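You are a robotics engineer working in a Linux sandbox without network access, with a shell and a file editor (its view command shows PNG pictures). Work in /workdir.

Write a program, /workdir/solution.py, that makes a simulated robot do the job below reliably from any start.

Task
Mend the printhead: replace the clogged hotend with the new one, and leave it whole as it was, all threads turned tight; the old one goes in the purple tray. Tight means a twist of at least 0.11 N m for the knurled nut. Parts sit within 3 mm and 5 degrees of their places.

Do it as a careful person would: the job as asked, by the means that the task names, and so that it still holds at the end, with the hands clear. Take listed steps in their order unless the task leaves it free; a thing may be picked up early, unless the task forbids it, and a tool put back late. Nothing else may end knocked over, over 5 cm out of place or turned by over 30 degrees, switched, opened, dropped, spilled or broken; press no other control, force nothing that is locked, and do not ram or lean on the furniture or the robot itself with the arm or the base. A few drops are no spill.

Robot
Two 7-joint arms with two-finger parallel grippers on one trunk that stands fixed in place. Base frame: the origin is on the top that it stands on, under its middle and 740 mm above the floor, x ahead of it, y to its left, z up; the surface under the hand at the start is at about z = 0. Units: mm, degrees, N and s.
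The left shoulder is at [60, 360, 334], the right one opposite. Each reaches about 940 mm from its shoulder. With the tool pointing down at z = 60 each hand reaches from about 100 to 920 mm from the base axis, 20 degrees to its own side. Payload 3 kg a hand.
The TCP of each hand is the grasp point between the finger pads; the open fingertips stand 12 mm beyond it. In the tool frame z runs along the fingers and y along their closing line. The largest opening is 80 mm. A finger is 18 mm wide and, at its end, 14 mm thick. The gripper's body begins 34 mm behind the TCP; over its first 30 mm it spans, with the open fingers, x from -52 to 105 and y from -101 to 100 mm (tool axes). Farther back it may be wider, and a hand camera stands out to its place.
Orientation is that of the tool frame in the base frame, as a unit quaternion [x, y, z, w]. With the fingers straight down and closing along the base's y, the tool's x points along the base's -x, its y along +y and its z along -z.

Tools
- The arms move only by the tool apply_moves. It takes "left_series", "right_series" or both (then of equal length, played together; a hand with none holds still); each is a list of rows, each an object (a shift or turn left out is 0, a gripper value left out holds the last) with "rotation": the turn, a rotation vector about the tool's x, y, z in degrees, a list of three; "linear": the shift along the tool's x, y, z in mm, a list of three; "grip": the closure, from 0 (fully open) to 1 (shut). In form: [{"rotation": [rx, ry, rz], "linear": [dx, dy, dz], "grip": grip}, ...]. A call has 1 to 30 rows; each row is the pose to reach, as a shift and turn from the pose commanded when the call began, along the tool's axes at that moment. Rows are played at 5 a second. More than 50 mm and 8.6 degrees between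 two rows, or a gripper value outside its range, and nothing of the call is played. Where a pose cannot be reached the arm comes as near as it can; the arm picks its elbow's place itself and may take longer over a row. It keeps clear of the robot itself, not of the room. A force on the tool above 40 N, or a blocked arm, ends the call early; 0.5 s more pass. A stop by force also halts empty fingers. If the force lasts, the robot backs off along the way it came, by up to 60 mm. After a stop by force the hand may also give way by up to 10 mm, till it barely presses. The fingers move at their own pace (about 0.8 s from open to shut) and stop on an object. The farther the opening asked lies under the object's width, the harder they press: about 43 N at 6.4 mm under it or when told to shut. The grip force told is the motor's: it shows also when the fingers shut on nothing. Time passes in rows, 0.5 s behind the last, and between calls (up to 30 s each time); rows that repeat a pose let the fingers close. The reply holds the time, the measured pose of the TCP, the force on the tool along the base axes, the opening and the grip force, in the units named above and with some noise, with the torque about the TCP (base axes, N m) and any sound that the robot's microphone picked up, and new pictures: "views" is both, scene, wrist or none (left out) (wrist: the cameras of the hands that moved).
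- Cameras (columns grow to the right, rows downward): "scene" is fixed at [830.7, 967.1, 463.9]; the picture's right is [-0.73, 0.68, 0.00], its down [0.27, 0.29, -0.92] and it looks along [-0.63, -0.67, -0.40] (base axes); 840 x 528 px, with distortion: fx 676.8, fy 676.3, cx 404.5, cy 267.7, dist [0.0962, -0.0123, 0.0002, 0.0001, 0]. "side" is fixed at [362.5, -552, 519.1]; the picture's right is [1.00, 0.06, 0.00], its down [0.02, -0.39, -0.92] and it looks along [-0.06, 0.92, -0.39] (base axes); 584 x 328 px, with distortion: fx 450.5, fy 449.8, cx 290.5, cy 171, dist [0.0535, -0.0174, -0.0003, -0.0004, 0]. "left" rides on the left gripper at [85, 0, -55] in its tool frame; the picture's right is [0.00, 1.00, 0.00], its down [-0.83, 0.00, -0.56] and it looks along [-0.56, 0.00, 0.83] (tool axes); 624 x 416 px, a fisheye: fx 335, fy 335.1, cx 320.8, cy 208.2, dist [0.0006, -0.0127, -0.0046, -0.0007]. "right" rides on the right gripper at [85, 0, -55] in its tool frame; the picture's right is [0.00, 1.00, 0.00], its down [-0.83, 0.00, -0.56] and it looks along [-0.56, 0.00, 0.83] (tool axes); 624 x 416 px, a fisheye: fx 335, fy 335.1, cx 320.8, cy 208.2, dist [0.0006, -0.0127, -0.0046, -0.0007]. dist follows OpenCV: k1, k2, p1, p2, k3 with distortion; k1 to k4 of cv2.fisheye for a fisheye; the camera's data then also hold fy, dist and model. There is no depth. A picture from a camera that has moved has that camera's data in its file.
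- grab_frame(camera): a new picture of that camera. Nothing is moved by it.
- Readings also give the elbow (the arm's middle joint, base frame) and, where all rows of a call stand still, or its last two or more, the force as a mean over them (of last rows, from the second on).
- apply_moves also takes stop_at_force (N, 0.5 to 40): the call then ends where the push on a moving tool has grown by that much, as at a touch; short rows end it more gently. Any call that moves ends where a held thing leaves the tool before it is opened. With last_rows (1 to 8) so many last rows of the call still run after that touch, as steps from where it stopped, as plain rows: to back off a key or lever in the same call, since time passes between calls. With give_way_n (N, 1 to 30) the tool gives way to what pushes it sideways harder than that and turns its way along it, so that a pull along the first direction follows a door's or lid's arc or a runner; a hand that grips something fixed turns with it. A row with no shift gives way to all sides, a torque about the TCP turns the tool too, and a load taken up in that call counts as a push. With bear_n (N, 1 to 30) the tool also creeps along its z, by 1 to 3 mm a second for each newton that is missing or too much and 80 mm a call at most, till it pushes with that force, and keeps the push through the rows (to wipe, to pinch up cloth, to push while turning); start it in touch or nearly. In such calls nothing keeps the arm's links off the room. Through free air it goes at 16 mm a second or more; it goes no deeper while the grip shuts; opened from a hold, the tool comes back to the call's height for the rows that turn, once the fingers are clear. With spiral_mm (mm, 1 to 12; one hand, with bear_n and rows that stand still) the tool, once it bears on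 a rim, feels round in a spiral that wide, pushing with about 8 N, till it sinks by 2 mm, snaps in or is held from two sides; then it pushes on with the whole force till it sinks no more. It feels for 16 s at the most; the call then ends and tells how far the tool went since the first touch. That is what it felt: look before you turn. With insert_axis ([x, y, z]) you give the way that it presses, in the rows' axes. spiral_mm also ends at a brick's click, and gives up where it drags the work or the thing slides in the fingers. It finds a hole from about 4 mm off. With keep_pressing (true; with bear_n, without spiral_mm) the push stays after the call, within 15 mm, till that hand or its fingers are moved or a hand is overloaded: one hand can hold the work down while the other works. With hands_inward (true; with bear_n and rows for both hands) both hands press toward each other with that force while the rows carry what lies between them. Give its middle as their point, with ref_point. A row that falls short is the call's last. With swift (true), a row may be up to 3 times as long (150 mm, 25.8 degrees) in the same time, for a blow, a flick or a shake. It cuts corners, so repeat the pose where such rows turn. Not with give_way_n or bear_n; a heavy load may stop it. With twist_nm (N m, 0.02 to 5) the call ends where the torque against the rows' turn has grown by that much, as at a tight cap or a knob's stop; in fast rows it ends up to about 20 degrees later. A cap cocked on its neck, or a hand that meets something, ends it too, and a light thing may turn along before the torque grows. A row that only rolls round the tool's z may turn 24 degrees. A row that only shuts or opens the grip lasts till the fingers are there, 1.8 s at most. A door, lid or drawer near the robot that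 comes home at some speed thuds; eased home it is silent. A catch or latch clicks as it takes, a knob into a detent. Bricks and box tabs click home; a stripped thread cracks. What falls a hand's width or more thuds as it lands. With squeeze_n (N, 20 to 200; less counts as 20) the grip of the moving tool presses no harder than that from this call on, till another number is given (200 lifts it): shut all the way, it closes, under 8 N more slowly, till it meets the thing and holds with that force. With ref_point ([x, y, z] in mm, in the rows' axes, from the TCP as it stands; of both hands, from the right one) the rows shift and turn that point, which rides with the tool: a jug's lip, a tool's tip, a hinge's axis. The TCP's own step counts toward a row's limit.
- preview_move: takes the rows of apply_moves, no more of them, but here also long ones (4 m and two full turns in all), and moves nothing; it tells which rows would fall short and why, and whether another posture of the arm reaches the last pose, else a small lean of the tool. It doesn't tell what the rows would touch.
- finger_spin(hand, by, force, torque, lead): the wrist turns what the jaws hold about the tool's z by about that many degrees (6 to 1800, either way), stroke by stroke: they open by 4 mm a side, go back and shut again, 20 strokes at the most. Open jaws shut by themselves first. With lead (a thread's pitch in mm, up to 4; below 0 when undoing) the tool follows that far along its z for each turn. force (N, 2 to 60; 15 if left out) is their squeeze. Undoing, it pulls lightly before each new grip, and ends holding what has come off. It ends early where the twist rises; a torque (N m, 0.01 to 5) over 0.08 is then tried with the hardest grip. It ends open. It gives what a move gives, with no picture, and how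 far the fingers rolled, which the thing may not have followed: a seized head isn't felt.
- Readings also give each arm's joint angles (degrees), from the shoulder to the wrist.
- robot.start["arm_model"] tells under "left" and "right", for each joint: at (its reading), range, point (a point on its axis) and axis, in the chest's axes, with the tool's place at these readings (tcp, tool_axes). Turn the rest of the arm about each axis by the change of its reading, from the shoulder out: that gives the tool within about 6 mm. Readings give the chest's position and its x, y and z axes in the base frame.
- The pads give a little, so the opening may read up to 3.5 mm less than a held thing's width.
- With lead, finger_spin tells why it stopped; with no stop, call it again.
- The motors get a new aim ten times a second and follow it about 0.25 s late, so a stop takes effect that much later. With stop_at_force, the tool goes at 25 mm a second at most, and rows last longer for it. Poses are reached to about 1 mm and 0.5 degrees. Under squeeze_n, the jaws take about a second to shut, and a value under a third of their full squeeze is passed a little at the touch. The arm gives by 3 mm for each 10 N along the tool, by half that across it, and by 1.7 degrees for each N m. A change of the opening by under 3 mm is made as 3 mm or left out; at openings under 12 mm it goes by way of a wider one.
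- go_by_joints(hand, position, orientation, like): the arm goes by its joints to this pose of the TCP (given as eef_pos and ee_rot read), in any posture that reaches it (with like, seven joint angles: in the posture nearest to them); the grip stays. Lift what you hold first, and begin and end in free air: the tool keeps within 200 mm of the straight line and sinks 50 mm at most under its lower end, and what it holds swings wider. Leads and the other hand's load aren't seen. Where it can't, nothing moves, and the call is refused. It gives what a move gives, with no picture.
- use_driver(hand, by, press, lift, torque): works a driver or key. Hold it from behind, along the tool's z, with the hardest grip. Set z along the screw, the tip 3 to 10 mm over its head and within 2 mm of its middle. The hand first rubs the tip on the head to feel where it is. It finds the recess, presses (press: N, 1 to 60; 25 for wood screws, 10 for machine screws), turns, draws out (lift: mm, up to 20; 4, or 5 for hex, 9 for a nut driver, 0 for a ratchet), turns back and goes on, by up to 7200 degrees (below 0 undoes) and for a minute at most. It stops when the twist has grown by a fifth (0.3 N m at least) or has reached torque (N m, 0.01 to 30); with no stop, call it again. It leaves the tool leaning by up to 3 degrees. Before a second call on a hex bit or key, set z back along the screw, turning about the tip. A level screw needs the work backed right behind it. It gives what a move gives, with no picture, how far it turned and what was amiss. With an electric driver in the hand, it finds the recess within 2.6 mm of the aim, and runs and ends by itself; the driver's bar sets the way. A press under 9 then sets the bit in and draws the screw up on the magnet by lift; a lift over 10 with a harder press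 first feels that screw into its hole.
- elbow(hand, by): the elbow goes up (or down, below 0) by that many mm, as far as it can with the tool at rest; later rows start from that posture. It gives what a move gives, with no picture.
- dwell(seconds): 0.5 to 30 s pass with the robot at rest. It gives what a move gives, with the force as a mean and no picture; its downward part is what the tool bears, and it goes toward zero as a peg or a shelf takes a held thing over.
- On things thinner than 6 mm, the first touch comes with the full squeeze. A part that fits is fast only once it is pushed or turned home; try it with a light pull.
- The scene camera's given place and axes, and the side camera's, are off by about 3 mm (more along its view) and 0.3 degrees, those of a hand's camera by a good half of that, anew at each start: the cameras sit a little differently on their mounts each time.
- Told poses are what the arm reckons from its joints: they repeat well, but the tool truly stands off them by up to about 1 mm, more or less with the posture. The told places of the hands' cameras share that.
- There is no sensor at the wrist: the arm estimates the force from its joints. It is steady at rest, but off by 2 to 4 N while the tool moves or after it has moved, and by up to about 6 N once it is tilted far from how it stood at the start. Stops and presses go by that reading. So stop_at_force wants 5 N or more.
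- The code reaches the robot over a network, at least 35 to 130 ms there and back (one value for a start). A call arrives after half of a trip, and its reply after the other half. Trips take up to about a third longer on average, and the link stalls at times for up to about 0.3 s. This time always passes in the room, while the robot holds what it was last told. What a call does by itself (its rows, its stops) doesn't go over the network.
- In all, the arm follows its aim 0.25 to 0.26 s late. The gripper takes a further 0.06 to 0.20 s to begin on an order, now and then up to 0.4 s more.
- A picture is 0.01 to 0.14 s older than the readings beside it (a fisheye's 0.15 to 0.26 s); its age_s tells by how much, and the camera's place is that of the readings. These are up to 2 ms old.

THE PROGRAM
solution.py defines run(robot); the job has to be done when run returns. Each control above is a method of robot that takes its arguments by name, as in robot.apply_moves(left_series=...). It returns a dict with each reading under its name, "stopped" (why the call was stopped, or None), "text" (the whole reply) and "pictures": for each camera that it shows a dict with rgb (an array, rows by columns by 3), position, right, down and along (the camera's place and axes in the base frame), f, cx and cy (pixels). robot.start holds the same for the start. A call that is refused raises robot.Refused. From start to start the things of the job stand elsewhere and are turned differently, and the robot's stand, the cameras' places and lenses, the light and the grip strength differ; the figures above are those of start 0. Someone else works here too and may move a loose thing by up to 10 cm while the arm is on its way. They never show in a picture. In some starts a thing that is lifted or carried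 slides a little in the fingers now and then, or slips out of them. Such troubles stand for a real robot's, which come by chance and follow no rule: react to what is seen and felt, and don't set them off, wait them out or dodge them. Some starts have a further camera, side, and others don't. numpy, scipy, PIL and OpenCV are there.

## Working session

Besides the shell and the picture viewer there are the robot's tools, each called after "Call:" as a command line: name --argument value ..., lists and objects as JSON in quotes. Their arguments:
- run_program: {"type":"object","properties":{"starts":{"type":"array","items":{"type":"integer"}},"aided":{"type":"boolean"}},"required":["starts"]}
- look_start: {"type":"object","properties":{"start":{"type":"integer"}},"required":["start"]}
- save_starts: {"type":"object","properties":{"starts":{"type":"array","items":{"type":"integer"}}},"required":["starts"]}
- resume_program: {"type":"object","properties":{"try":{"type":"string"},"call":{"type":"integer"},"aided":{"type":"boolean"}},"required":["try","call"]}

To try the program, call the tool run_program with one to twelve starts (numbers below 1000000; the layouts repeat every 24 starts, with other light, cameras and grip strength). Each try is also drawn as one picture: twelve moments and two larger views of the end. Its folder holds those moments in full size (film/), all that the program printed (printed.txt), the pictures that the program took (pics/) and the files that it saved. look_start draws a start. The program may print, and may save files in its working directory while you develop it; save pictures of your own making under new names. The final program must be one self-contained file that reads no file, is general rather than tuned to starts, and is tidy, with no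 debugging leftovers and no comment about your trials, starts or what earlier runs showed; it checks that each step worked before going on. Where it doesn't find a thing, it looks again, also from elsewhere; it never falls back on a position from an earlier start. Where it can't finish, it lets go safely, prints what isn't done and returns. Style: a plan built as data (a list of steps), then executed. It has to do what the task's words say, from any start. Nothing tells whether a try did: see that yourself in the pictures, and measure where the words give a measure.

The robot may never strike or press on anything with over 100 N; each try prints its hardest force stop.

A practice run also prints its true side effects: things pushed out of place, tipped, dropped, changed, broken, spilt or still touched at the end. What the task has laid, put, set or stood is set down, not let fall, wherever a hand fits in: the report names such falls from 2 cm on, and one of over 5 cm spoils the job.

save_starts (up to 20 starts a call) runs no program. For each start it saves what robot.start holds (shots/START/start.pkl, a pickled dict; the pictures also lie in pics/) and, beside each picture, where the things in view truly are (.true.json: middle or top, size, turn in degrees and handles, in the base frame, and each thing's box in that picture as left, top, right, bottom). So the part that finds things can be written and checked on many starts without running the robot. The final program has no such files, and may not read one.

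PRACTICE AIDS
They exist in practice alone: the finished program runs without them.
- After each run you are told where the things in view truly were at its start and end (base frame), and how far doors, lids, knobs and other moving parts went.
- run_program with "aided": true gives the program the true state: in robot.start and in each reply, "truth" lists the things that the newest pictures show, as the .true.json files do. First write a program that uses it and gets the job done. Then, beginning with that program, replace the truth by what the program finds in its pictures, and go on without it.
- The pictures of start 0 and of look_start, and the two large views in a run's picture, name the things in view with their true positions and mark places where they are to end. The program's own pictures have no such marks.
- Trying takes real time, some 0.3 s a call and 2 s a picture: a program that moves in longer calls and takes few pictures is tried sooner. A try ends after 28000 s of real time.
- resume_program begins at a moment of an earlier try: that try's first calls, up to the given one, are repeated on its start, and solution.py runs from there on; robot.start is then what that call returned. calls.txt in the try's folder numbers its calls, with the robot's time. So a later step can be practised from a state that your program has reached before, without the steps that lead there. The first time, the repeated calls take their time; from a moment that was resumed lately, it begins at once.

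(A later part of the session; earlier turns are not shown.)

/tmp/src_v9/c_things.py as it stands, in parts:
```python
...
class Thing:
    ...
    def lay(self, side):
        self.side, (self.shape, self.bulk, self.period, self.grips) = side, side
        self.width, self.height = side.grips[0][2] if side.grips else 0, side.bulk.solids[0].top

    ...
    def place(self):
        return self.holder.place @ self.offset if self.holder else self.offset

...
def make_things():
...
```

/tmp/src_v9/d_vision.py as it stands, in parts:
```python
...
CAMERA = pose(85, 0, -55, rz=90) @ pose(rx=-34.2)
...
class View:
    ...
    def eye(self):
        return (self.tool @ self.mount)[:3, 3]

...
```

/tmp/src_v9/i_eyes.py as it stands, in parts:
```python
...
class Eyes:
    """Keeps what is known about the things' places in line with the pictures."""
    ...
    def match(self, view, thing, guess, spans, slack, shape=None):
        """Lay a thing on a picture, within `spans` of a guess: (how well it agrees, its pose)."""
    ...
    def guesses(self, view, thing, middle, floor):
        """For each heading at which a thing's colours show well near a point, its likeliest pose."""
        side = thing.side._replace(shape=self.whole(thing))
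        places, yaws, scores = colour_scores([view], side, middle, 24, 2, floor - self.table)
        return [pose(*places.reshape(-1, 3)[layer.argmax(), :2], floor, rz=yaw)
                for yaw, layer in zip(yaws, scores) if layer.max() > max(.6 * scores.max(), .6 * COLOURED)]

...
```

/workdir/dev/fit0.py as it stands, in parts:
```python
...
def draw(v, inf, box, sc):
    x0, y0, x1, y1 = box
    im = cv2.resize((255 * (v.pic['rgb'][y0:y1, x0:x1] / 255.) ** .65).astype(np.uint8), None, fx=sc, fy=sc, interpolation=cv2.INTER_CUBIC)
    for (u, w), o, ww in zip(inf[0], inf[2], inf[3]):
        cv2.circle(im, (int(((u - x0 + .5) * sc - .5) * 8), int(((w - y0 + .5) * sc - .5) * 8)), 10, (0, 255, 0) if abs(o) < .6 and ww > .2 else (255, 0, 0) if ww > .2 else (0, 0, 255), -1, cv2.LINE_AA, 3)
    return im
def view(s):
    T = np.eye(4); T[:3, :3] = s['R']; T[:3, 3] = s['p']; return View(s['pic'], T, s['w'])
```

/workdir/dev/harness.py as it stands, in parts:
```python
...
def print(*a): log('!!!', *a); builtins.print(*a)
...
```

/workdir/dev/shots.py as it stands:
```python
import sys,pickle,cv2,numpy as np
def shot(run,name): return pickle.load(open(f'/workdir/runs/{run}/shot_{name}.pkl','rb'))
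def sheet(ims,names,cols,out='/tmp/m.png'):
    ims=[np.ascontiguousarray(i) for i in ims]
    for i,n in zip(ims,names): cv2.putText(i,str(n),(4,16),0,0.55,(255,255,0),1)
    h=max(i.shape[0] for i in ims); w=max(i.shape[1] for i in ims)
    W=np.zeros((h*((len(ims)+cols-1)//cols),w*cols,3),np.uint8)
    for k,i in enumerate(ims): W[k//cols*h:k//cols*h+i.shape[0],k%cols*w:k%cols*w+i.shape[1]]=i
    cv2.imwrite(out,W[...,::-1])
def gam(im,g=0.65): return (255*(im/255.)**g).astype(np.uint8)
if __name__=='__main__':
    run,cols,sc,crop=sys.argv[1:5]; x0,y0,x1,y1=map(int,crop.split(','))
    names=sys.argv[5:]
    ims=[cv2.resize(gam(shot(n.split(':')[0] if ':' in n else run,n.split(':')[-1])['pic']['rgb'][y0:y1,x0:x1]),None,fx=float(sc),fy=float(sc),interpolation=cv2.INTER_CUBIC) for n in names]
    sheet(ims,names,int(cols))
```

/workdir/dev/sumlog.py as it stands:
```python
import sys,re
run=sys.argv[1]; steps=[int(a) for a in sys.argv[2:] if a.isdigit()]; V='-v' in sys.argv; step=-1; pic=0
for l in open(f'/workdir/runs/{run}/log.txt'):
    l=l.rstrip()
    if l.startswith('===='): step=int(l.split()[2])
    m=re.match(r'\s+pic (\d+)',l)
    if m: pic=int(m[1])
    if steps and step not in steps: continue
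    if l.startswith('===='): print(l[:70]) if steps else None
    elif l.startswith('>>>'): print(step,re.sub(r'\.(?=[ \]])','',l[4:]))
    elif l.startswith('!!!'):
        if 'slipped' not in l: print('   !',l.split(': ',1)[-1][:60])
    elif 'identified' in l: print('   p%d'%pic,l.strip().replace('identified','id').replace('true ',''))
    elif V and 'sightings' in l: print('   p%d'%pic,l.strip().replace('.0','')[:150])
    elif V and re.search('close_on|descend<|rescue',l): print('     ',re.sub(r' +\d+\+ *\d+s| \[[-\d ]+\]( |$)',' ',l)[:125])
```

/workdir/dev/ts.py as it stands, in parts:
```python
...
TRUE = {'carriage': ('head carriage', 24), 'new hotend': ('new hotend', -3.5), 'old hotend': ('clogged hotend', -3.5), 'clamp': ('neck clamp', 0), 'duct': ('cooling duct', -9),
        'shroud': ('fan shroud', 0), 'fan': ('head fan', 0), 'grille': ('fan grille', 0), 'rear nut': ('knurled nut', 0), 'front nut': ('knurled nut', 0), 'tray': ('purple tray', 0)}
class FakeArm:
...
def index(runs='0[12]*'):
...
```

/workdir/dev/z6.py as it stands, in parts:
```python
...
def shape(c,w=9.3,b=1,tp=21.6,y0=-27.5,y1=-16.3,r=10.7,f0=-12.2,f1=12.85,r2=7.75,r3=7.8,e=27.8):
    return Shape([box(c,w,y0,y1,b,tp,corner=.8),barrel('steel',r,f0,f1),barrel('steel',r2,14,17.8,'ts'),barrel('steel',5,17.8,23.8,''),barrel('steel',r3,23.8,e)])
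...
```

View /tmp/m.png

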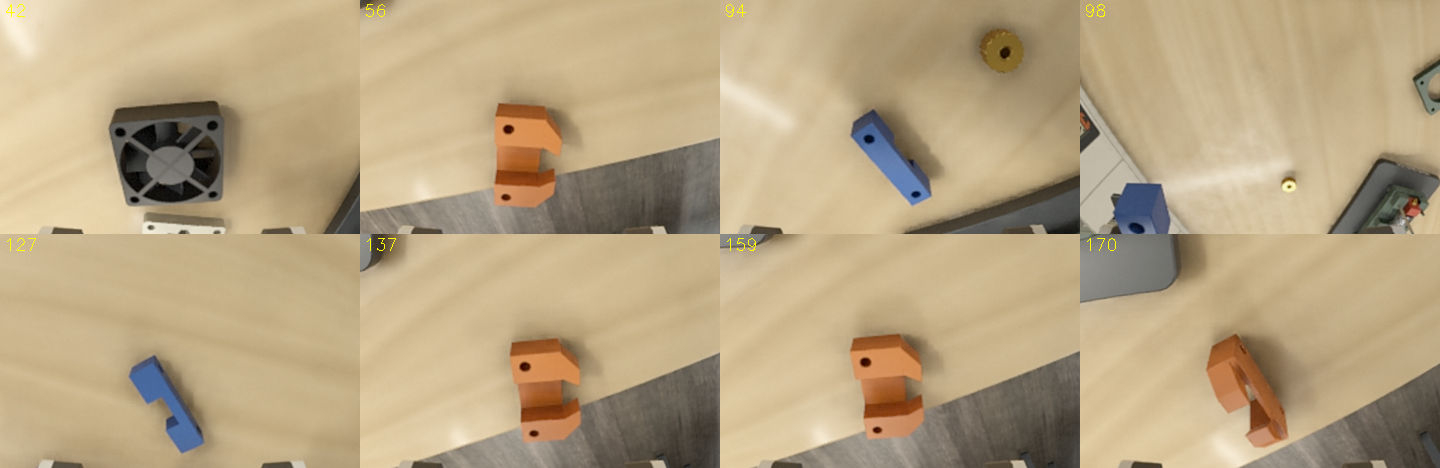

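```bash
cd /workdir; f=runs/027_start322/log.txt; awk '$1>=650 && $1<=664 && /^ *[0-9]/' $f | sed 's/ *[0-9]*+ *[0-9]*s//' | cut -c1-120; echo; python3 dev/sumlog.py 027_start320 7 -v | grep -v "sightings\| id \|move<\|grip<rescue" | cut -c1-120 | head -8; echo;  python3 dev/sumlog.py 027_start320 3 -v | cut -c1-150 | head -5;  python3 dev/shots.py 027_start322 4 0.8 100,60,560,416 95 96 97 98; cp /tmp/m.png /tmp/m1.png; python3 dev/shots.py 027_start320 4 0.8 100,0,560,330 12 36 37 109; python3 -c "
import cv2,numpy as np
a,b=cv2.imread('/tmp/m1.png'),cv2.imread('/tmp/m.png'); cv2.imwrite('/tmp/m.png',np.vstack([a,b]))"
```

```text
651 1027.5 r move<straddle<pick [ 587.8 -416.5   51.9] n1 e[ 0.2 -0.2  0.1] F [ 0  2 -1] w 25.7 0.0 [ -7  27   1 130  -2
652 1031.1 r feel<descend<straddle [ 587.8 -416.6   13.6] n15 e[ 0.3 -0.3 -0. ] F [2 2 0] w 25.7 0.1 [ -7  32   1 128  -
653 1032.0 r grip<close_on<pick [ 587.9 -416.6   13.7] n1 e[ 0.2 -0.3 -0.1] F [2 2 0] w 11.5 21.4 [ -7  32   1 128  -2  
655 1039.0 r rise<rise<approach [ 587.8 -416.5  154.7] n6 e[ 0.2 -0.2  0.3] F [ 1  3 -2] w 11.5 21.2 [ -8  13   2 131  -
656 1040.6 r go<go<swing [ 442.7 -290.2  154.8] e[-0.3  0.3 -0.2] F [3 2 0] w 11.5 21.5 [  9  -7   2 158   0  29 -14]
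658 1041.4 r move<lower<set_down [ 443.1 -290.3  154.7] n1 e[-0.2  0.2  0.3] F [3 2 0] w 11.5 21.5 [  9  -7   2 158   0 
659 1042.8 r move<lower<set_down [ 443.1 -290.2   46. ] n3 e[-0.2  0.3 -0.3] F [1 0 0] w 11.5 21.2 [  9  15   1 156  -2 
660 1046.1 r feel<descend<lower [ 443.3 -290.5   13.3] n14 e[-0.3 -0.1 -0.1] F [-2  1  8] w 11.5 21.2 [ 10  22   0 154  
661 1047.1 r grip<let_go<set_down [ 443.2 -290.6   13.3] n1 e[-0.1 -0.1 -0.1] F [0 1 1] w 21.4 0.0 [ 10  22   0 154  -3 
662 1047.8 r move<set_down<take [ 443.1 -290.5   51.4] n1 e[-0.1 -0.  -0.2] F [ 2  1 -2] w 21.4 0.0 [  9  13   1 157  -2
663 1048.6 r grip<look<set_down [ 443.2 -290.5   51.1] n1 e[-0.2 -0.   0.1] F [ 2  1 -2] w 21.4 0.0 [  9  14   1 157  -2

==== step 7 take off the shroud after call 197 clock 391.1 real 1950
      206 401.6  r feel<descend<straddle [ 655.2 -336.4   73.5] n20 e[ 0.2 -0.3 -0.2] F w 64.4 0.2 
      207 402.8  r grip<close_on<unseat [ 655.2 -336.4   73.6] n1 e[ 0.2 -0.3 -0.3] F w 52.2 22.0 
7 DROPPED shroud from [ 630 -311  157] way [-82  55   0] head at [ 655 -336]
      249 478.2  r feel<descend<straddle [ 574.8 -279.6   45. ] n30 e[ 0.3  0.  -0.3] F w 73.1 0.1 
      250 479.2  r grip<close_on<rescue [ 574.8 -279.6   45. ] n1 e[ 0.3  0.  -0.3] F w 49.0 0.0 
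      251 480.2  r grip<close_on<rescue [ 574.7 -279.6   44.9] n1 e[ 0.4 -0.  -0.2] F w 63.0 0.1 
   ! the fingers have not got the shroud

==== step 3 undo the front nut after call 40 clock 70.5 real 168
       47  79.2  r feel<descend<straddle [ 663.2 -308.8  107.3] n13 e[-0.2  0.  -0. ] F w 25.9 0.0 
3 DROPPED front nut from [ 654 -303  153] way [-47  29  -0] head at [ 655 -336]
   p14 sightings front nut [([638, -285, 13], 40), ([636, -285, 24], 40), ([638, -285, 13], 0), ([598, -369, 57], 170)]
   ! the right hand does not get at the front nut
```

View /tmp/m.png

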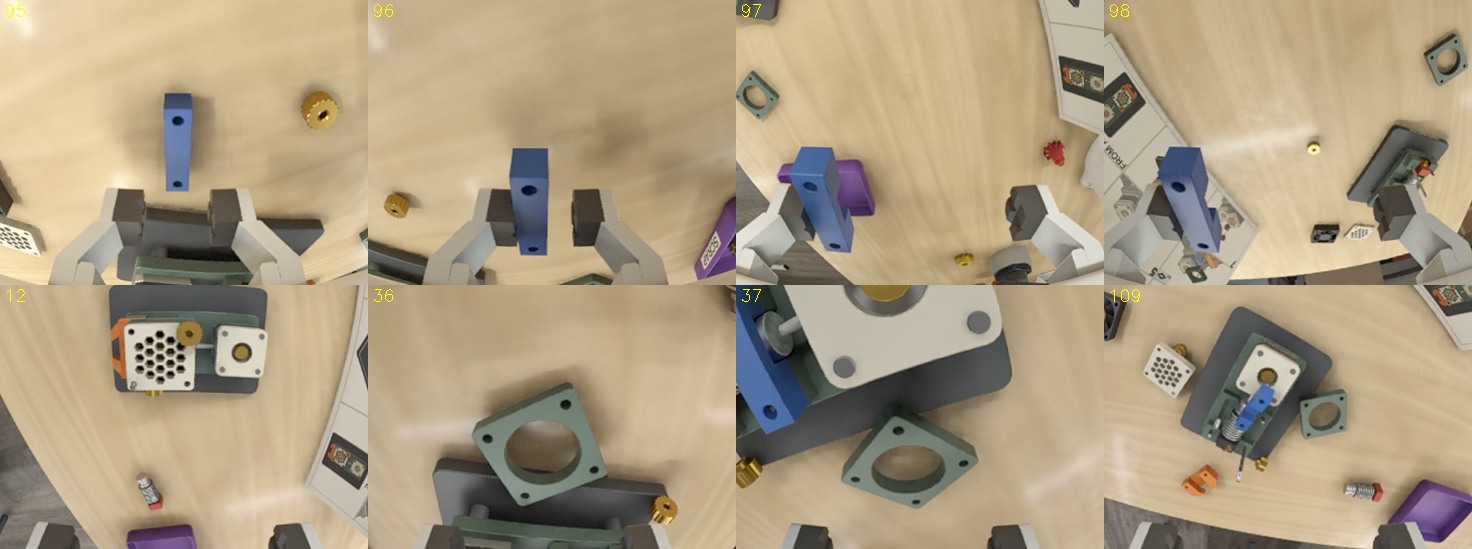

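```bash
cd /workdir/dev; cat > fs.py <<'EOF'
"""fallen-thing test set: close views with the truth"""
from ts import *
KEY={'front nut':'front nut','rear nut':'rear nut','grille':'grille','the fan':'fan','shroud':'shroud','duct':'duct','clamp':'clamp','clogged':'old hotend','new hotend':'new hotend'}
def groups(runs,who='hover<inspect'):
    G=[]
    for r in index(runs):
        if who not in r[2]: continue
        if G and G[-1][-1][0]==r[0] and G[-1][-1][1]==r[1]-1 and len(G[-1])<3: G[-1].append(r)
        else: G.append([r])
    return G
def case(g):
    Ls=[load2(r[0],r[1]) for r in g]; s,v,th,eyes,doubt=Ls[0]; name=next((v for k,v in KEY.items() if k in g[0][3]),None)
    S={'truth':sum([L[0]['truth'] or [] for L in Ls],[])}; t=th[name]
    ts=[x for x in S['truth'] if x['name']==TRUE[name][0] and 'centre' in x]
    tr=min(ts,key=lambda x:norm(t.place[:2,3]-x['centre'][:2])) if ts else None
    return t,eyes,[L[1] for L in Ls],[L[4] for L in Ls],tr
def load2(run,n):
    s=shot(run,n); s['truth']=s['truth'] or [dict(name='')]
    th=make_things(); eyes=Eyes(th); st=s['state']; T=np.eye(4); T[:3,:3]=s['R']; T[:3,3]=s['p']; by={**th,None:None,'left':FakeArm('left',T),'right':FakeArm('right',T)}
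    for k,(h,o,l,*more) in st['things'].items(): t=th[k]; t.holder,t.offset,t.lost=by[h],o,l or o is None; t.sure=not t.lost; t.fallen=more[0]; t.lay(t.sides[(more[1] or [0])[0]])
    eyes.table=st['table']; doubt=3. if np.allclose(s['mount'],CAMERA) else .5
    return s,view(s,s['mount']),th,eyes,doubt
if __name__=='__main__':
    for g in groups('027*'):
        t,eyes,views,_,tr=case(g); d=norm(t.place[:2,3]-tr['centre'][:2]) if tr else -1
        print(g[0][0][-3:],g[0][1],len(g),t.name,'d%.0f'%d,tr and ('t%d z%.0f'%(tr['tilt'],tr['centre'][2])),end=' | ')
EOF
python3 fs.py; echo; python3 - <<'EOF'
from fs import *
ims=[]
for run,n,name,k in (('027_start322',42,'fan',2),('027_start313',120,'fan',2),('027_start322',137,'duct',2),('027_start322',170,'duct',1),('027_start320',106,'duct',2),('027_start313',98,'duct',0)):
    s,v,th,eyes,d=load2(run,n); t=th[name]; lead=t.place; t.lay(t.sides[k])
    q,p=max((eyes.match(v,t,g,(6,6,0,0,0,6),(2,2,d,0,0,2)) for g in eyes.guesses(v,t,lead[:3,3],eyes.table)),key=lambda x:x[0]); print(name,k,round(q,2))
    im=draw(v,t.shape,p,size=400,pad=12); ims.append(cv2.copyMakeBorder(im,0,410-im.shape[0],0,410-im.shape[1],0))
cv2.imwrite('/tmp/m.png',np.vstack([np.hstack(ims[:3]),np.hstack(ims[3:])])[...,::1])
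EOF
```

```text
313 15 1 front nut d2 t0 z102 | 313 21 1 rear nut d1 t0 z6 | 313 26 1 grille d-1 None | 313 31 1 fan d-1 None | 313 36 1 shroud d2 t0 z5 | 313 41 1 duct d9 t0 z52 | 313 50 1 clamp d1 t0 z7 | 313 55 3 old hotend d5 t153 z53 | 313 61 3 old hotend d7 t85 z51 | 313 64 1 old hotend d15 t85 z11 | 313 72 1 new hotend d4 t0 z11 | 313 78 1 new hotend d3 t0 z11 | 313 89 1 clamp d2 t0 z7 | 313 93 1 duct d10 t0 z7 | 313 98 1 duct d9 t0 z7 | 313 106 1 shroud d-1 None | 313 120 1 fan d-1 None | 313 127 1 grille d-1 None | 313 132 3 grille d1 t167 z12 | 313 141 3 grille d159 t167 z12 | 313 150 3 grille d158 t167 z12 | 313 165 1 grille d201 t167 z12 | 320 19 1 rear nut d1 t180 z6 | 320 24 2 grille d2 t164 z11 | 320 30 1 fan d16 t0 z77 | 320 36 3 shroud d1 t168 z13 | 320 42 3 shroud d42 t168 z13 | 320 48 3 shroud d42 t168 z13 | 320 60 3 shroud d41 t168 z13 | 320 72 3 shroud d42 t168 z13 | 320 84 3 shroud d43 t168 z13 | 320 96 3 shroud d42 t168 z13 | 320 106 1 duct d9 t180 z7 | 320 111 3 clamp d1 t156 z69 | 320 114 1 clamp d-1 None | 320 119 3 old hotend d-1 None | 320 122 1 old hotend d-1 None | 320 130 3 new hotend d-1 None | 320 136 3 new hotend d-1 None | 320 157 3 new hotend d-1 None | 320 169 3 new hotend d-1 None | 320 190 3 new hotend d-1 None | 322 15 1 front nut d1 t0 z102 | 322 24 3 rear nut d160 t0 z6 | 322 30 2 rear nut d149 t0 z6 | 322 36 1 grille d3 t0 z88 | 322 42 1 fan d1 t180 z8 | 322 47 1 shroud d1 t0 z64 | 322 56 1 duct d2 t180 z7 | 322 61 1 clamp d1 t0 z52 | 322 67 1 old hotend d6 t0 z11 | 322 75 1 new hotend d5 t0 z11 | 322 81 1 new hotend d3 t92 z11 | 322 84 1 new hotend d4 t0 z11 | 322 89 1 clamp d1 t0 z7 | 322 94 1 clamp d3 t0 z7 | 322 103 3 clamp d25 t10 z66 | 322 112 3 clamp d26 t10 z66 | 322 127 1 clamp d2 t90 z6 | 322 129 1 clamp d3 t0 z7 | 322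 137 1 duct d8 t180 z7 | 322 142 1 duct d8 t180 z7 | 322 147 1 duct d-1 None | 322 159 1 duct d1 t180 z7 | 322 170 1 duct d2 t90 z15 | 322 181 1 duct d3 t90 z15 | 325 15 1 front nut d1 t0 z102 | 325 21 3 rear nut d-1 None | 325 27 3 rear nut d-1 None | 325 33 3 rear nut d-1 None | 325 47 2 rear nut d-1 None | 325 53 1 grille d-1 None | 325 61 3 fan d-1 None | 325 70 3 fan d-1 None | 325 85 2 fan d-1 None | 325 94 1 shroud d-1 None | 325 99 3 duct d-1 None | 325 105 3 duct d-1 None | 325 126 3 duct d-1 None | 325 138 3 duct d-1 None | 325 159 3 duct d-1 None | 
fan 2 0.92
fan 2 0.92
duct 2 0.82
duct 1 0.73
duct 2 0.8
duct 0 0.89
```

View /tmp/m.png

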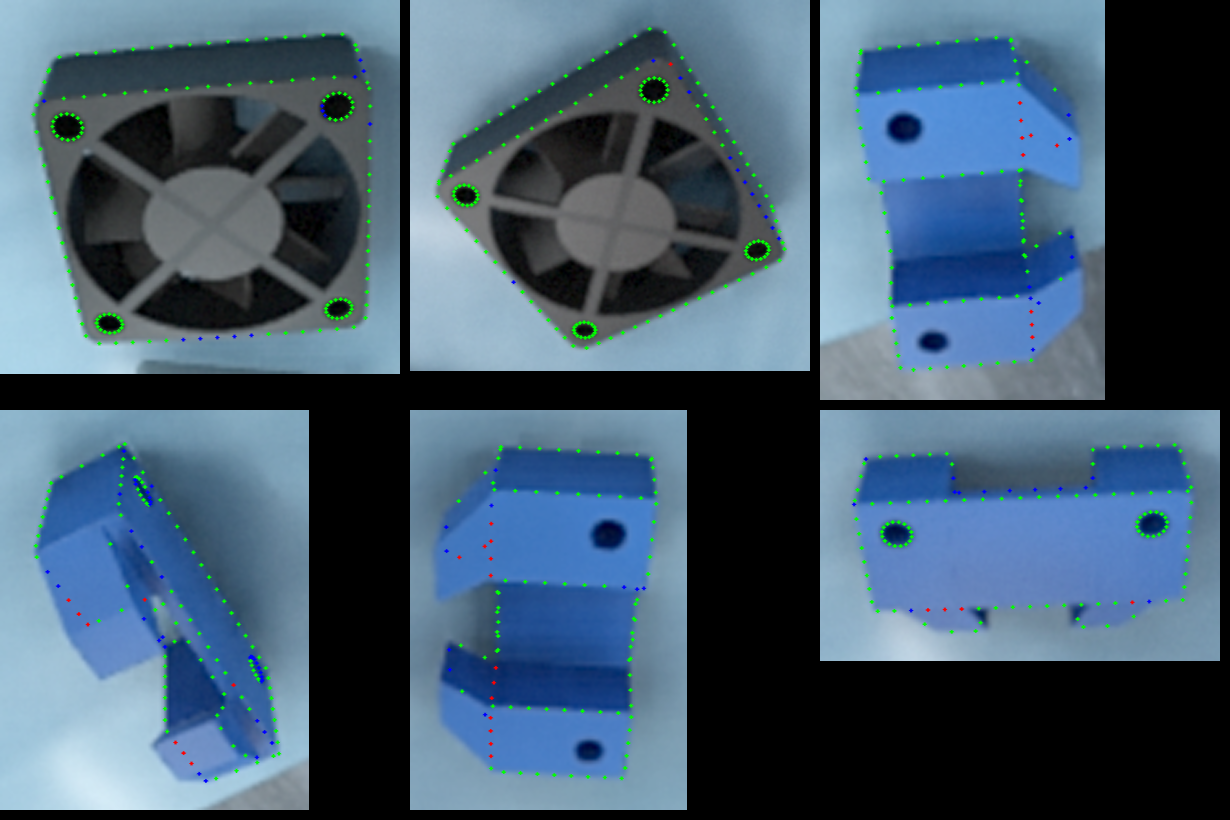

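```bash
cd /workdir; ls; wc -l src/*.py; cat src/a_geometry.py src/b_shapes.py src/c_things.py
```

```text
__pycache__
dev
pics
runs
shots
solution.py
src
start0
    80 src/a_geometry.py
   109 src/b_shapes.py
   185 src/c_things.py
   252 src/d_vision.py
   116 src/e_kinematics.py
   128 src/f_room.py
   125 src/g_arm.py
   185 src/h_planner.py
   238 src/i_eyes.py
   351 src/j_job.py
   394 src/k_steps.py
  2163 total
"""Replace the clogged hotend of a printhead and put the head together again.

Units are mm, degrees and N. A pose is a 4 x 4 matrix in the base frame. Each thing has its own
frame, with the origin under its middle; on the head, +y points from the nozzle to the motor.
"""
import copy
import itertools
import re
from collections import namedtuple

import cv2
import numpy as np
from numpy.linalg import inv, norm
from scipy import ndimage
from scipy.spatial.transform import Rotation


class Trouble(Exception):
    """A step has not worked."""


# ------------------------------------------------------------------------------------ geometry

UP = np.array([0., 0., 1.])


def pose(x=0., y=0., z=0., rx=0., ry=0., rz=0.):
    """A shift and a rotation vector as a matrix."""
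    matrix = np.eye(4)
    matrix[:3, :3] = Rotation.from_rotvec([rx, ry, rz], degrees=True).as_matrix()
    matrix[:3, 3] = x, y, z
    return matrix


def raised(matrix, by):
    return pose(z=by) @ matrix


def motion(start, end):
    """The shift and the rotation vector from one pose to another, in the axes of the first."""
    step = inv(start) @ end
    return np.r_[step[:3, 3], Rotation.from_matrix(step[:3, :3]).as_rotvec(degrees=True)]


def line(start, end, step):
    """Poses along the straight way, at most `step` mm and 8 degrees apart."""
    way = motion(start, end)
    count = int(max(norm(way[:3]) / step, norm(way[3:]) / 8)) + 1
    return [start @ pose(*way * (k + 1) / count) for k in range(count)]


def carry(matrix, points):
    return np.asarray(points, float) @ matrix[:3, :3].T + matrix[:3, 3]


def unit(vectors):
    return vectors / (norm(vectors, axis=-1, keepdims=True) + 1e-12)


def dot(a, b):
    return (a * b).sum(-1)


def circle(degrees):
    return np.stack([np.cos(np.radians(degrees)), np.sin(np.radians(degrees))], -1)


def yaw_of(matrix):
    return np.degrees(np.arctan2(-matrix[0, 1], matrix[1, 1]))


def wrap(degrees, period=360.):
    return (degrees + period / 2) % period - period / 2


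def level(matrix, z):
    """The pose with the same place and heading that stands upright at height `z`."""
    return pose(*matrix[:2, 3], z, rz=yaw_of(matrix))


# -------------------------------------------------------------------------------------- shapes

def beyond(a, b):
    """Signed distance from a square edge, given those from its two faces."""
    return np.sqrt(np.maximum(a, 0) ** 2 + np.maximum(b, 0) ** 2) + np.minimum(np.maximum(a, b), 0)


class Solid:
    """A prism with rounded corners, so a box or a cylinder, that stands on the z axis of `frame`.

    `edges` names those of its edges that show well in a picture: t(op), b(ottom) and s(ides).
    """

    def __init__(self, colour, half_x, half_y, corner, bottom, top, frame, edges):
        self.colour, self.frame, self.edges = colour, frame, edges
        self.core, self.corner = np.array([half_x, half_y]) - corner, corner
        self.bottom, self.top = bottom, top
        outward = circle(np.arange(2.5, 360, 5))
        self.rim = np.sign(outward) * self.core + corner * outward

    def placed(self, frame):
        return Solid(self.colour, *(self.core + self.corner), self.corner, self.bottom, self.top,
                     frame @ self.frame, self.edges)

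    def distance(self, points):
        """Signed distance of points from the surface."""
        x, y, z = np.moveaxis((points - self.frame[:3, 3]) @ self.frame[:3, :3], -1, 0)
        side = beyond(np.abs(x) - self.core[0], np.abs(y) - self.core[1]) - self.corner
        return beyond(side, np.maximum(self.bottom - z, z - self.top))

    def slabs(self):
        """Pairs of parallel planes, just under the surface: normal, low and high offset."""
        outward = circle(np.arange(0, 180, 22.5))
        reach = np.abs(outward) @ self.core + .98 * self.corner - .2
        normals = np.r_[np.c_[outward, 0 * reach], [UP]] @ self.frame[:3, :3].T
        shift = normals @ self.frame[:3, 3]
        return np.c_[normals, np.r_[-reach, self.bottom + .2] + shift, np.r_[reach, self.top - .2] + shift]

    def end_edges(self):
        """Points on the two end faces' outlines, each with its direction."""
        loop = np.r_[self.rim, self.rim[:1]]
        run = np.r_[0, np.cumsum(norm(np.diff(loop, axis=0), axis=1))]
        count = 2 * int(np.clip(run[-1] / 5.5, 8, 32))
        at = (np.arange(count) + .25) / count * run[-1]
        points = np.c_[np.interp(at, run, loop[:, 0]), np.interp(at, run, loop[:, 1])]
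        along = np.c_[unit(np.diff(loop, axis=0))[np.searchsorted(run, at) - 1], 0 * at]
        return [np.c_[carry(self.frame, np.c_[points, z + 0 * at]), along @ self.frame[:3, :3].T]
                for key, z in (('t', self.top), ('b', self.bottom)) if key in self.edges]

    def side_edges(self, eye):
        """Points on the two lines where the side wall ends as seen from `eye`."""
        eye = carry(inv(self.frame), eye)[:2]
        rays = self.rim - eye
        bearing = np.arctan2(rays @ [eye[1], -eye[0]], -rays @ eye)
        count = int(np.clip((self.top - self.bottom) / 3, 1, 8))
        heights = self.bottom + (np.arange(count) + .5) / count * (self.top - self.bottom)
        points = [[*self.rim[k], z] for k in (bearing.argmin(), bearing.argmax()) for z in heights]
        return np.c_[carry(self.frame, points), np.tile(self.frame[:3, 2], (len(points), 1))]


def box(colour, half_x, y0, y1, bottom, top, x=0., corner=0., edges='tbs'):
    return Solid(colour, half_x, (y1 - y0) / 2, corner, bottom, top, pose(x, (y0 + y1) / 2), edges)


def post(colour, radius, bottom, top, x=0., y=0., edges='tbs'):
    return Solid(colour, radius, radius, radius, bottom, top, pose(x, y), edges)


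def ring(radius, z, x=0., y=0., colour=None):
    """The rim of a hole or of a flat mark."""
    return post(colour, radius, z - .41, z, x, y, 't')


def barrel(colour, radius, y0, y1, edges='tbs'):
    """A cylinder on the axis of a hotend."""
    return Solid(colour, radius, radius, radius, y0, y1, pose(z=11, rx=-90), edges)


class Shape:
    """Solids that belong together, and further lines that are drawn on them."""

    def __init__(self, solids, lines=np.zeros((0, 6))):
        self.solids, self.lines = solids, lines
        self.slabs = np.array([solid.slabs() for solid in solids if solid.top - solid.bottom > .5])
        self.fixed_edges = np.vstack([lines] + [edge for solid in solids for edge in solid.end_edges()])

    def placed(self, frame):
        lines = np.c_[carry(frame, self.lines[:, :3]), self.lines[:, 3:] @ frame[:3, :3].T]
        return Shape([solid.placed(frame) for solid in self.solids], lines)

    def joined(self, other):
        return Shape(self.solids + other.solids, np.r_[self.lines, other.lines])

    def distance(self, points):
        return np.min([solid.distance(points) for solid in self.solids if solid.top - solid.bottom > .5], 0)

    def hides(self, points, eye):
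        normals = self.slabs[..., :3]
        start, slope = normals @ points.T, normals @ (eye - points).T + 1e-9
        low, high = (self.slabs[..., 3:4] - start) / slope, (self.slabs[..., 4:] - start) / slope
        enter, leave = np.minimum(low, high).max(1), np.maximum(low, high).min(1)
        return (np.maximum(enter, 0) < np.minimum(leave, 1)).any(0)

    def edges(self, eye):
        """The edge points that are seen from `eye`, each with its direction."""
        edges = np.vstack([self.fixed_edges] + [s.side_edges(eye) for s in self.solids if 's' in s.edges])
        return edges[~self.hides(edges[:, :3], eye)]


# -------------------------------------------------------------------------------------- things

STUDS = ((-20, 20), (20, -20))
STUD_TOP = 101
PITCH = .7
THREAD = 4.3  # how far a nut rises till it is free
BLOCK_GRIP = 0, -23, 19  # on a hotend's heater block, which is 2 mm higher than wide
TRAY_FLOOR = 4


def polyline(corners, count):
    corners = np.array(corners, float)
    return np.array([[*(a + share * (b - a)), *unit(b - a)]
                     for a, b in zip(corners, corners[1:]) for share in (np.arange(count) + .5) / count])


def carriage_shape():
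    solids = [box('dark', 57.7, -53.7, 101.7, 0, 13, corner=8.5, edges='tb'),
              box('green', 30.5, -32, 92, 24, 31, edges=''),
              box('green', 26, -32, -14, 31, 45, edges=''), box('green', 26, 14, 26, 31, 45, edges=''),
              box('pale', 21, 45, 87, 31, 66, corner=5.3, edges='t'), ring(8.87, 66, y=66), ring(5.5, 66, y=66)]
    solids += [ring(2.57, 67, x, 66 + y) for x in (-15.46, 15.46) for y in (-15.46, 15.46)]
    return Shape(solids + [post(None, 2, 45, STUD_TOP, x, y, '') for x, y in STUDS])


def plate_shape(colour, half, height, rings=(), lines=np.zeros((0, 6))):
    holes = [ring(2.28, z, x, y) for x in (-20, 20) for y in (-20, 20) for z in (0, height)]
    return Shape([box(colour, half, -half, half, 0, height, corner=3.1), *holes, *rings], lines)


def honeycomb():
    cells = [8.59 * np.array([a + b / 2, .866 * b]) for a in range(-2, 3) for b in range(-2, 3) if abs(a + b) < 3]
    walls = circle(np.arange(0, 360, 60))
    return np.array([[*(cell + 3.25 * wall), 7.9, -wall[1], wall[0], 0] for cell in cells for wall in walls])


def bridge_shape(colour, front, gap, arch, horns=()):
    """A bar on two legs, with a hole through each leg."""
    solids = [box(colour, 26, front, 6, arch, 13.7, edges='ts'), ring(2.39, 13.7, -20), ring(2.39, 13.7, 20)]
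    solids += [box(colour, (26 - gap) / 2, front, 6, 0, arch, x=side * (26 + gap) / 2, edges='bs') for side in (-1, 1)]
    lines = [polyline([(-gap, y, arch), (gap, y, arch)], 6) for y in (front, 6)]
    lines += [polyline([(side * x, y, 10.8) for x, y in horns], 2) for side in (-1, 1) if horns]
    return Shape(solids, np.vstack(lines))


def hotend_shape(colour):
    return Shape([box(colour, 9.3, -27.5, -16.3, 1, 21.6, corner=.8), barrel('steel', 10.9, -12.2, 12.85),
                  barrel('steel', 7.9, 14, 17.8, 'ts'), barrel('steel', 5, 17.8, 23.8, ''),
                  barrel('steel', 7.9, 23.8, 27.8)])


# A way in which a thing can lie. `bulk` encloses it, `period` is the turn after which it looks the
# same, and `grips` are where the fingers can close on it: (turn about z, y of the middle, width).
Side = namedtuple('Side', 'shape bulk period grips', defaults=((),))


def tumbling(upright, spin=0.):
    """The sides that a thing lies on as it is tipped over its x axis: upright, on edge and upside down."""
    solid, sides = upright.bulk.solids[0], [upright]
    middle = carry(solid.frame, [0, 0, solid.top / 2])
    for angle, period in ((90, 360), (180, upright.period)):
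        turn = pose(rx=angle) @ pose(rz=spin)
        x, y, z = np.abs(turn[:3, :3] @ [*solid.core + solid.corner, solid.top / 2])
        sides.append(Side(upright.shape.placed(raised(turn @ pose(*-middle), z)),
                          Shape([box(None, x, -y, y, 0, 2 * z)]), period, [(90, 0, 2 * y), (0, 0, 2 * x)]))
    return sides


class Thing:
    """A thing of the job, and where it is known to be: on the table, on the head or in a hand.

    The first of its `sides` is the upright one; a quarter turn in a side's last grip leads to the one before.
    `seat` is its pose on the head, and `grip_height` that of the TCP when it is held for the work there.
    """

    def __init__(self, name, sides, seat=None, grip_height=14.):
        self.name, self.sides, self.upright, self.seat, self.grip_height = name, sides, sides[0], seat, grip_height
        self.holder = self.offset = self.origin = None
        self.lost, self.sure, self.fallen = True, False, False
        self.lay(self.upright)
        self.radius = max(norm(carry(s.frame, np.c_[s.rim, 0 * s.rim[:, 0]]), axis=1).max() for s in self.bulk.solids)

    def lay(self, side):
        self.side, (self.shape, self.bulk, self.period, self.grips) = side, side
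        self.width, self.height = side.grips[0][2] if side.grips else 0, side.bulk.solids[0].top

    @property
    def place(self):
        return self.holder.place @ self.offset if self.holder else self.offset

    def put(self, place, holder=None):
        self.holder, self.offset = holder, inv(holder.place) @ place if holder else place
        self.lost, self.sure = False, True

    def suppose(self, place):
        """Take a place on the table for the thing's, till it has been seen there from nearby."""
        self.origin = level(self.place, 0) if self.sure else self.origin
        self.holder, self.offset, self.lost, self.sure = None, place, False, False

    def lose(self):
        """Take note that the thing has to be looked for, round the place where it last was for sure."""
        self.suppose(level(self.place, 0) if self.sure or self.origin is None else self.origin)
        self.lost, self.fallen = True, len(self.sides) > 1

    def heading(self, place):
        """Of the headings in which the thing looks as at this pose, the one nearest to what it last had."""
        last = yaw_of(self.place if self.sure or self.origin is None else self.origin)
        return last + (wrap(yaw_of(place) - last, self.period) if self.period else 0)

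    def grasp(self, turn, y, width, lean=0., tilt=0.):
        """A deep grasp on the table, in the thing's frame; at turn 0 the camera is on its +y side.

        The hand leans about the fingers' closing line, away from the camera, and tilts along it.
        """
        tool = pose(0, y, self.height / 2, rz=turn - 90) @ pose(rx=tilt) @ pose(ry=180 + lean) @ pose(z=-5)
        tips = carry(tool, [(x, side * (width / 2 + 16), 12) for x in (-9, 9) for side in (-1, 1)])
        return raised(tool, max(1.5 - tips[:, 2].min(), 0))

    def square_grasp(self, turn):
        """The upright grasp that also serves on the head."""
        return pose(0, self.grips[0][1], self.grip_height, rz=turn - 90) @ pose(ry=180)

    def distance(self, points):
        return self.bulk.distance(carry(inv(self.place), points))


def carriage():
    bulk = [box(None, 58, -54, 102, 0, 13), box(None, 31, -45, 92, 0, 67), box(None, 29, -29, 29, 0, 104)]
    return Thing('carriage', [Side(carriage_shape(), Shape(bulk), 360, [(0, 68, 42)])], grip_height=62)


def tray():
    solids = [box('purple', 70, -55, 55, 26.59, 27, corner=12, edges='t')]
    for side in (-1, 1):
        solids += [box(None, 2, -47, 47, 0, 27, x=68 * side, edges=''),
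                   box(None, 62, 53 * side - 2, 53 * side + 2, 0, 27, edges='')]
    return Thing('tray', [Side(Shape(solids), Shape([box(None, 70, -55, 55, 0, 28, corner=12)]), 180)])


def rolled(angle):
    """A hotend's turn about its own axis."""
    return pose(z=11, ry=angle) @ pose(z=-11)


def hotend(name, colour):
    grips = [(0, 0, 22), (0, 8, 22), BLOCK_GRIP, (90, -3.5, 63)]
    upright = Side(hotend_shape(colour), Shape([box(None, 11, -35, 28, 0, 22)]), 360, grips)
    sides = [upright, upright._replace(shape=upright.shape.placed(rolled(90)))]
    return Thing(name, sides, pose(0, -.3, 34), 21.5)


def clamp():
    upright = Side(bridge_shape('blue', -6, 9, 8.25), Shape([box(None, 26, -6, 6, 0, 14)]), 180,
                   [(0, 0, 52), (90, 0, 12)])
    return Thing('clamp', tumbling(upright), pose(0, 20, 45), 17.5)


def duct():
    shape = bridge_shape('orange', -16, 11.7, 11.6, ((25.5, -16), (15.7, -23.8), (7.3, -23.8), (11.7, -16)))
    upright = Side(shape, Shape([box(None, 26, -24, 6, 0, 14)]), 360, [(0, -3, 52), (90, -9, 30)])
    return Thing('duct', tumbling(upright, 180), pose(0, -20, 45), 17.5)


def plate(name, shape, half, height, period, seat):
    grips = [(turn, 0, 2 * half) for turn in (0, 90)]
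    upright = Side(shape, Shape([box(None, half, -half, half, 0, height)]), period, grips)
    return Thing(name, tumbling(upright), pose(z=seat))


def knurled_nut(name, stud):
    shape = Shape([post('brass', 8.65, 3, 11.85), post('brass', 5, 0, 3, edges='b'), ring(2.15, 11.85), ring(2.15, 0)])
    return Thing(name, tumbling(Side(shape, Shape([post(None, 9, 0, 12)]), 0, [(0, 0, 18)])), pose(*stud, 92), 15)


def make_things():
    shroud = plate_shape('green', 26.45, 9.5, [ring(19, 9.5, colour='wood'), ring(19, 0)])
    fan = plate_shape('black', 24.85, 14.65, [ring(23.5, 14.65), ring(9.1, 14.6, colour='brass')])
    grille = plate_shape('pale', 25, 7.9, lines=honeycomb())
    things = [carriage(), tray(), hotend('new hotend', 'red'), hotend('old hotend', 'black'), clamp(), duct(),
              plate('shroud', shroud, 26.5, 10, 90, 59), plate('fan', fan, 25, 15, 90, 69),
              plate('grille', grille, 25, 8, 180, 84),
              knurled_nut('rear nut', STUDS[0]), knurled_nut('front nut', STUDS[1])]
    return {thing.name: thing for thing in things}
```

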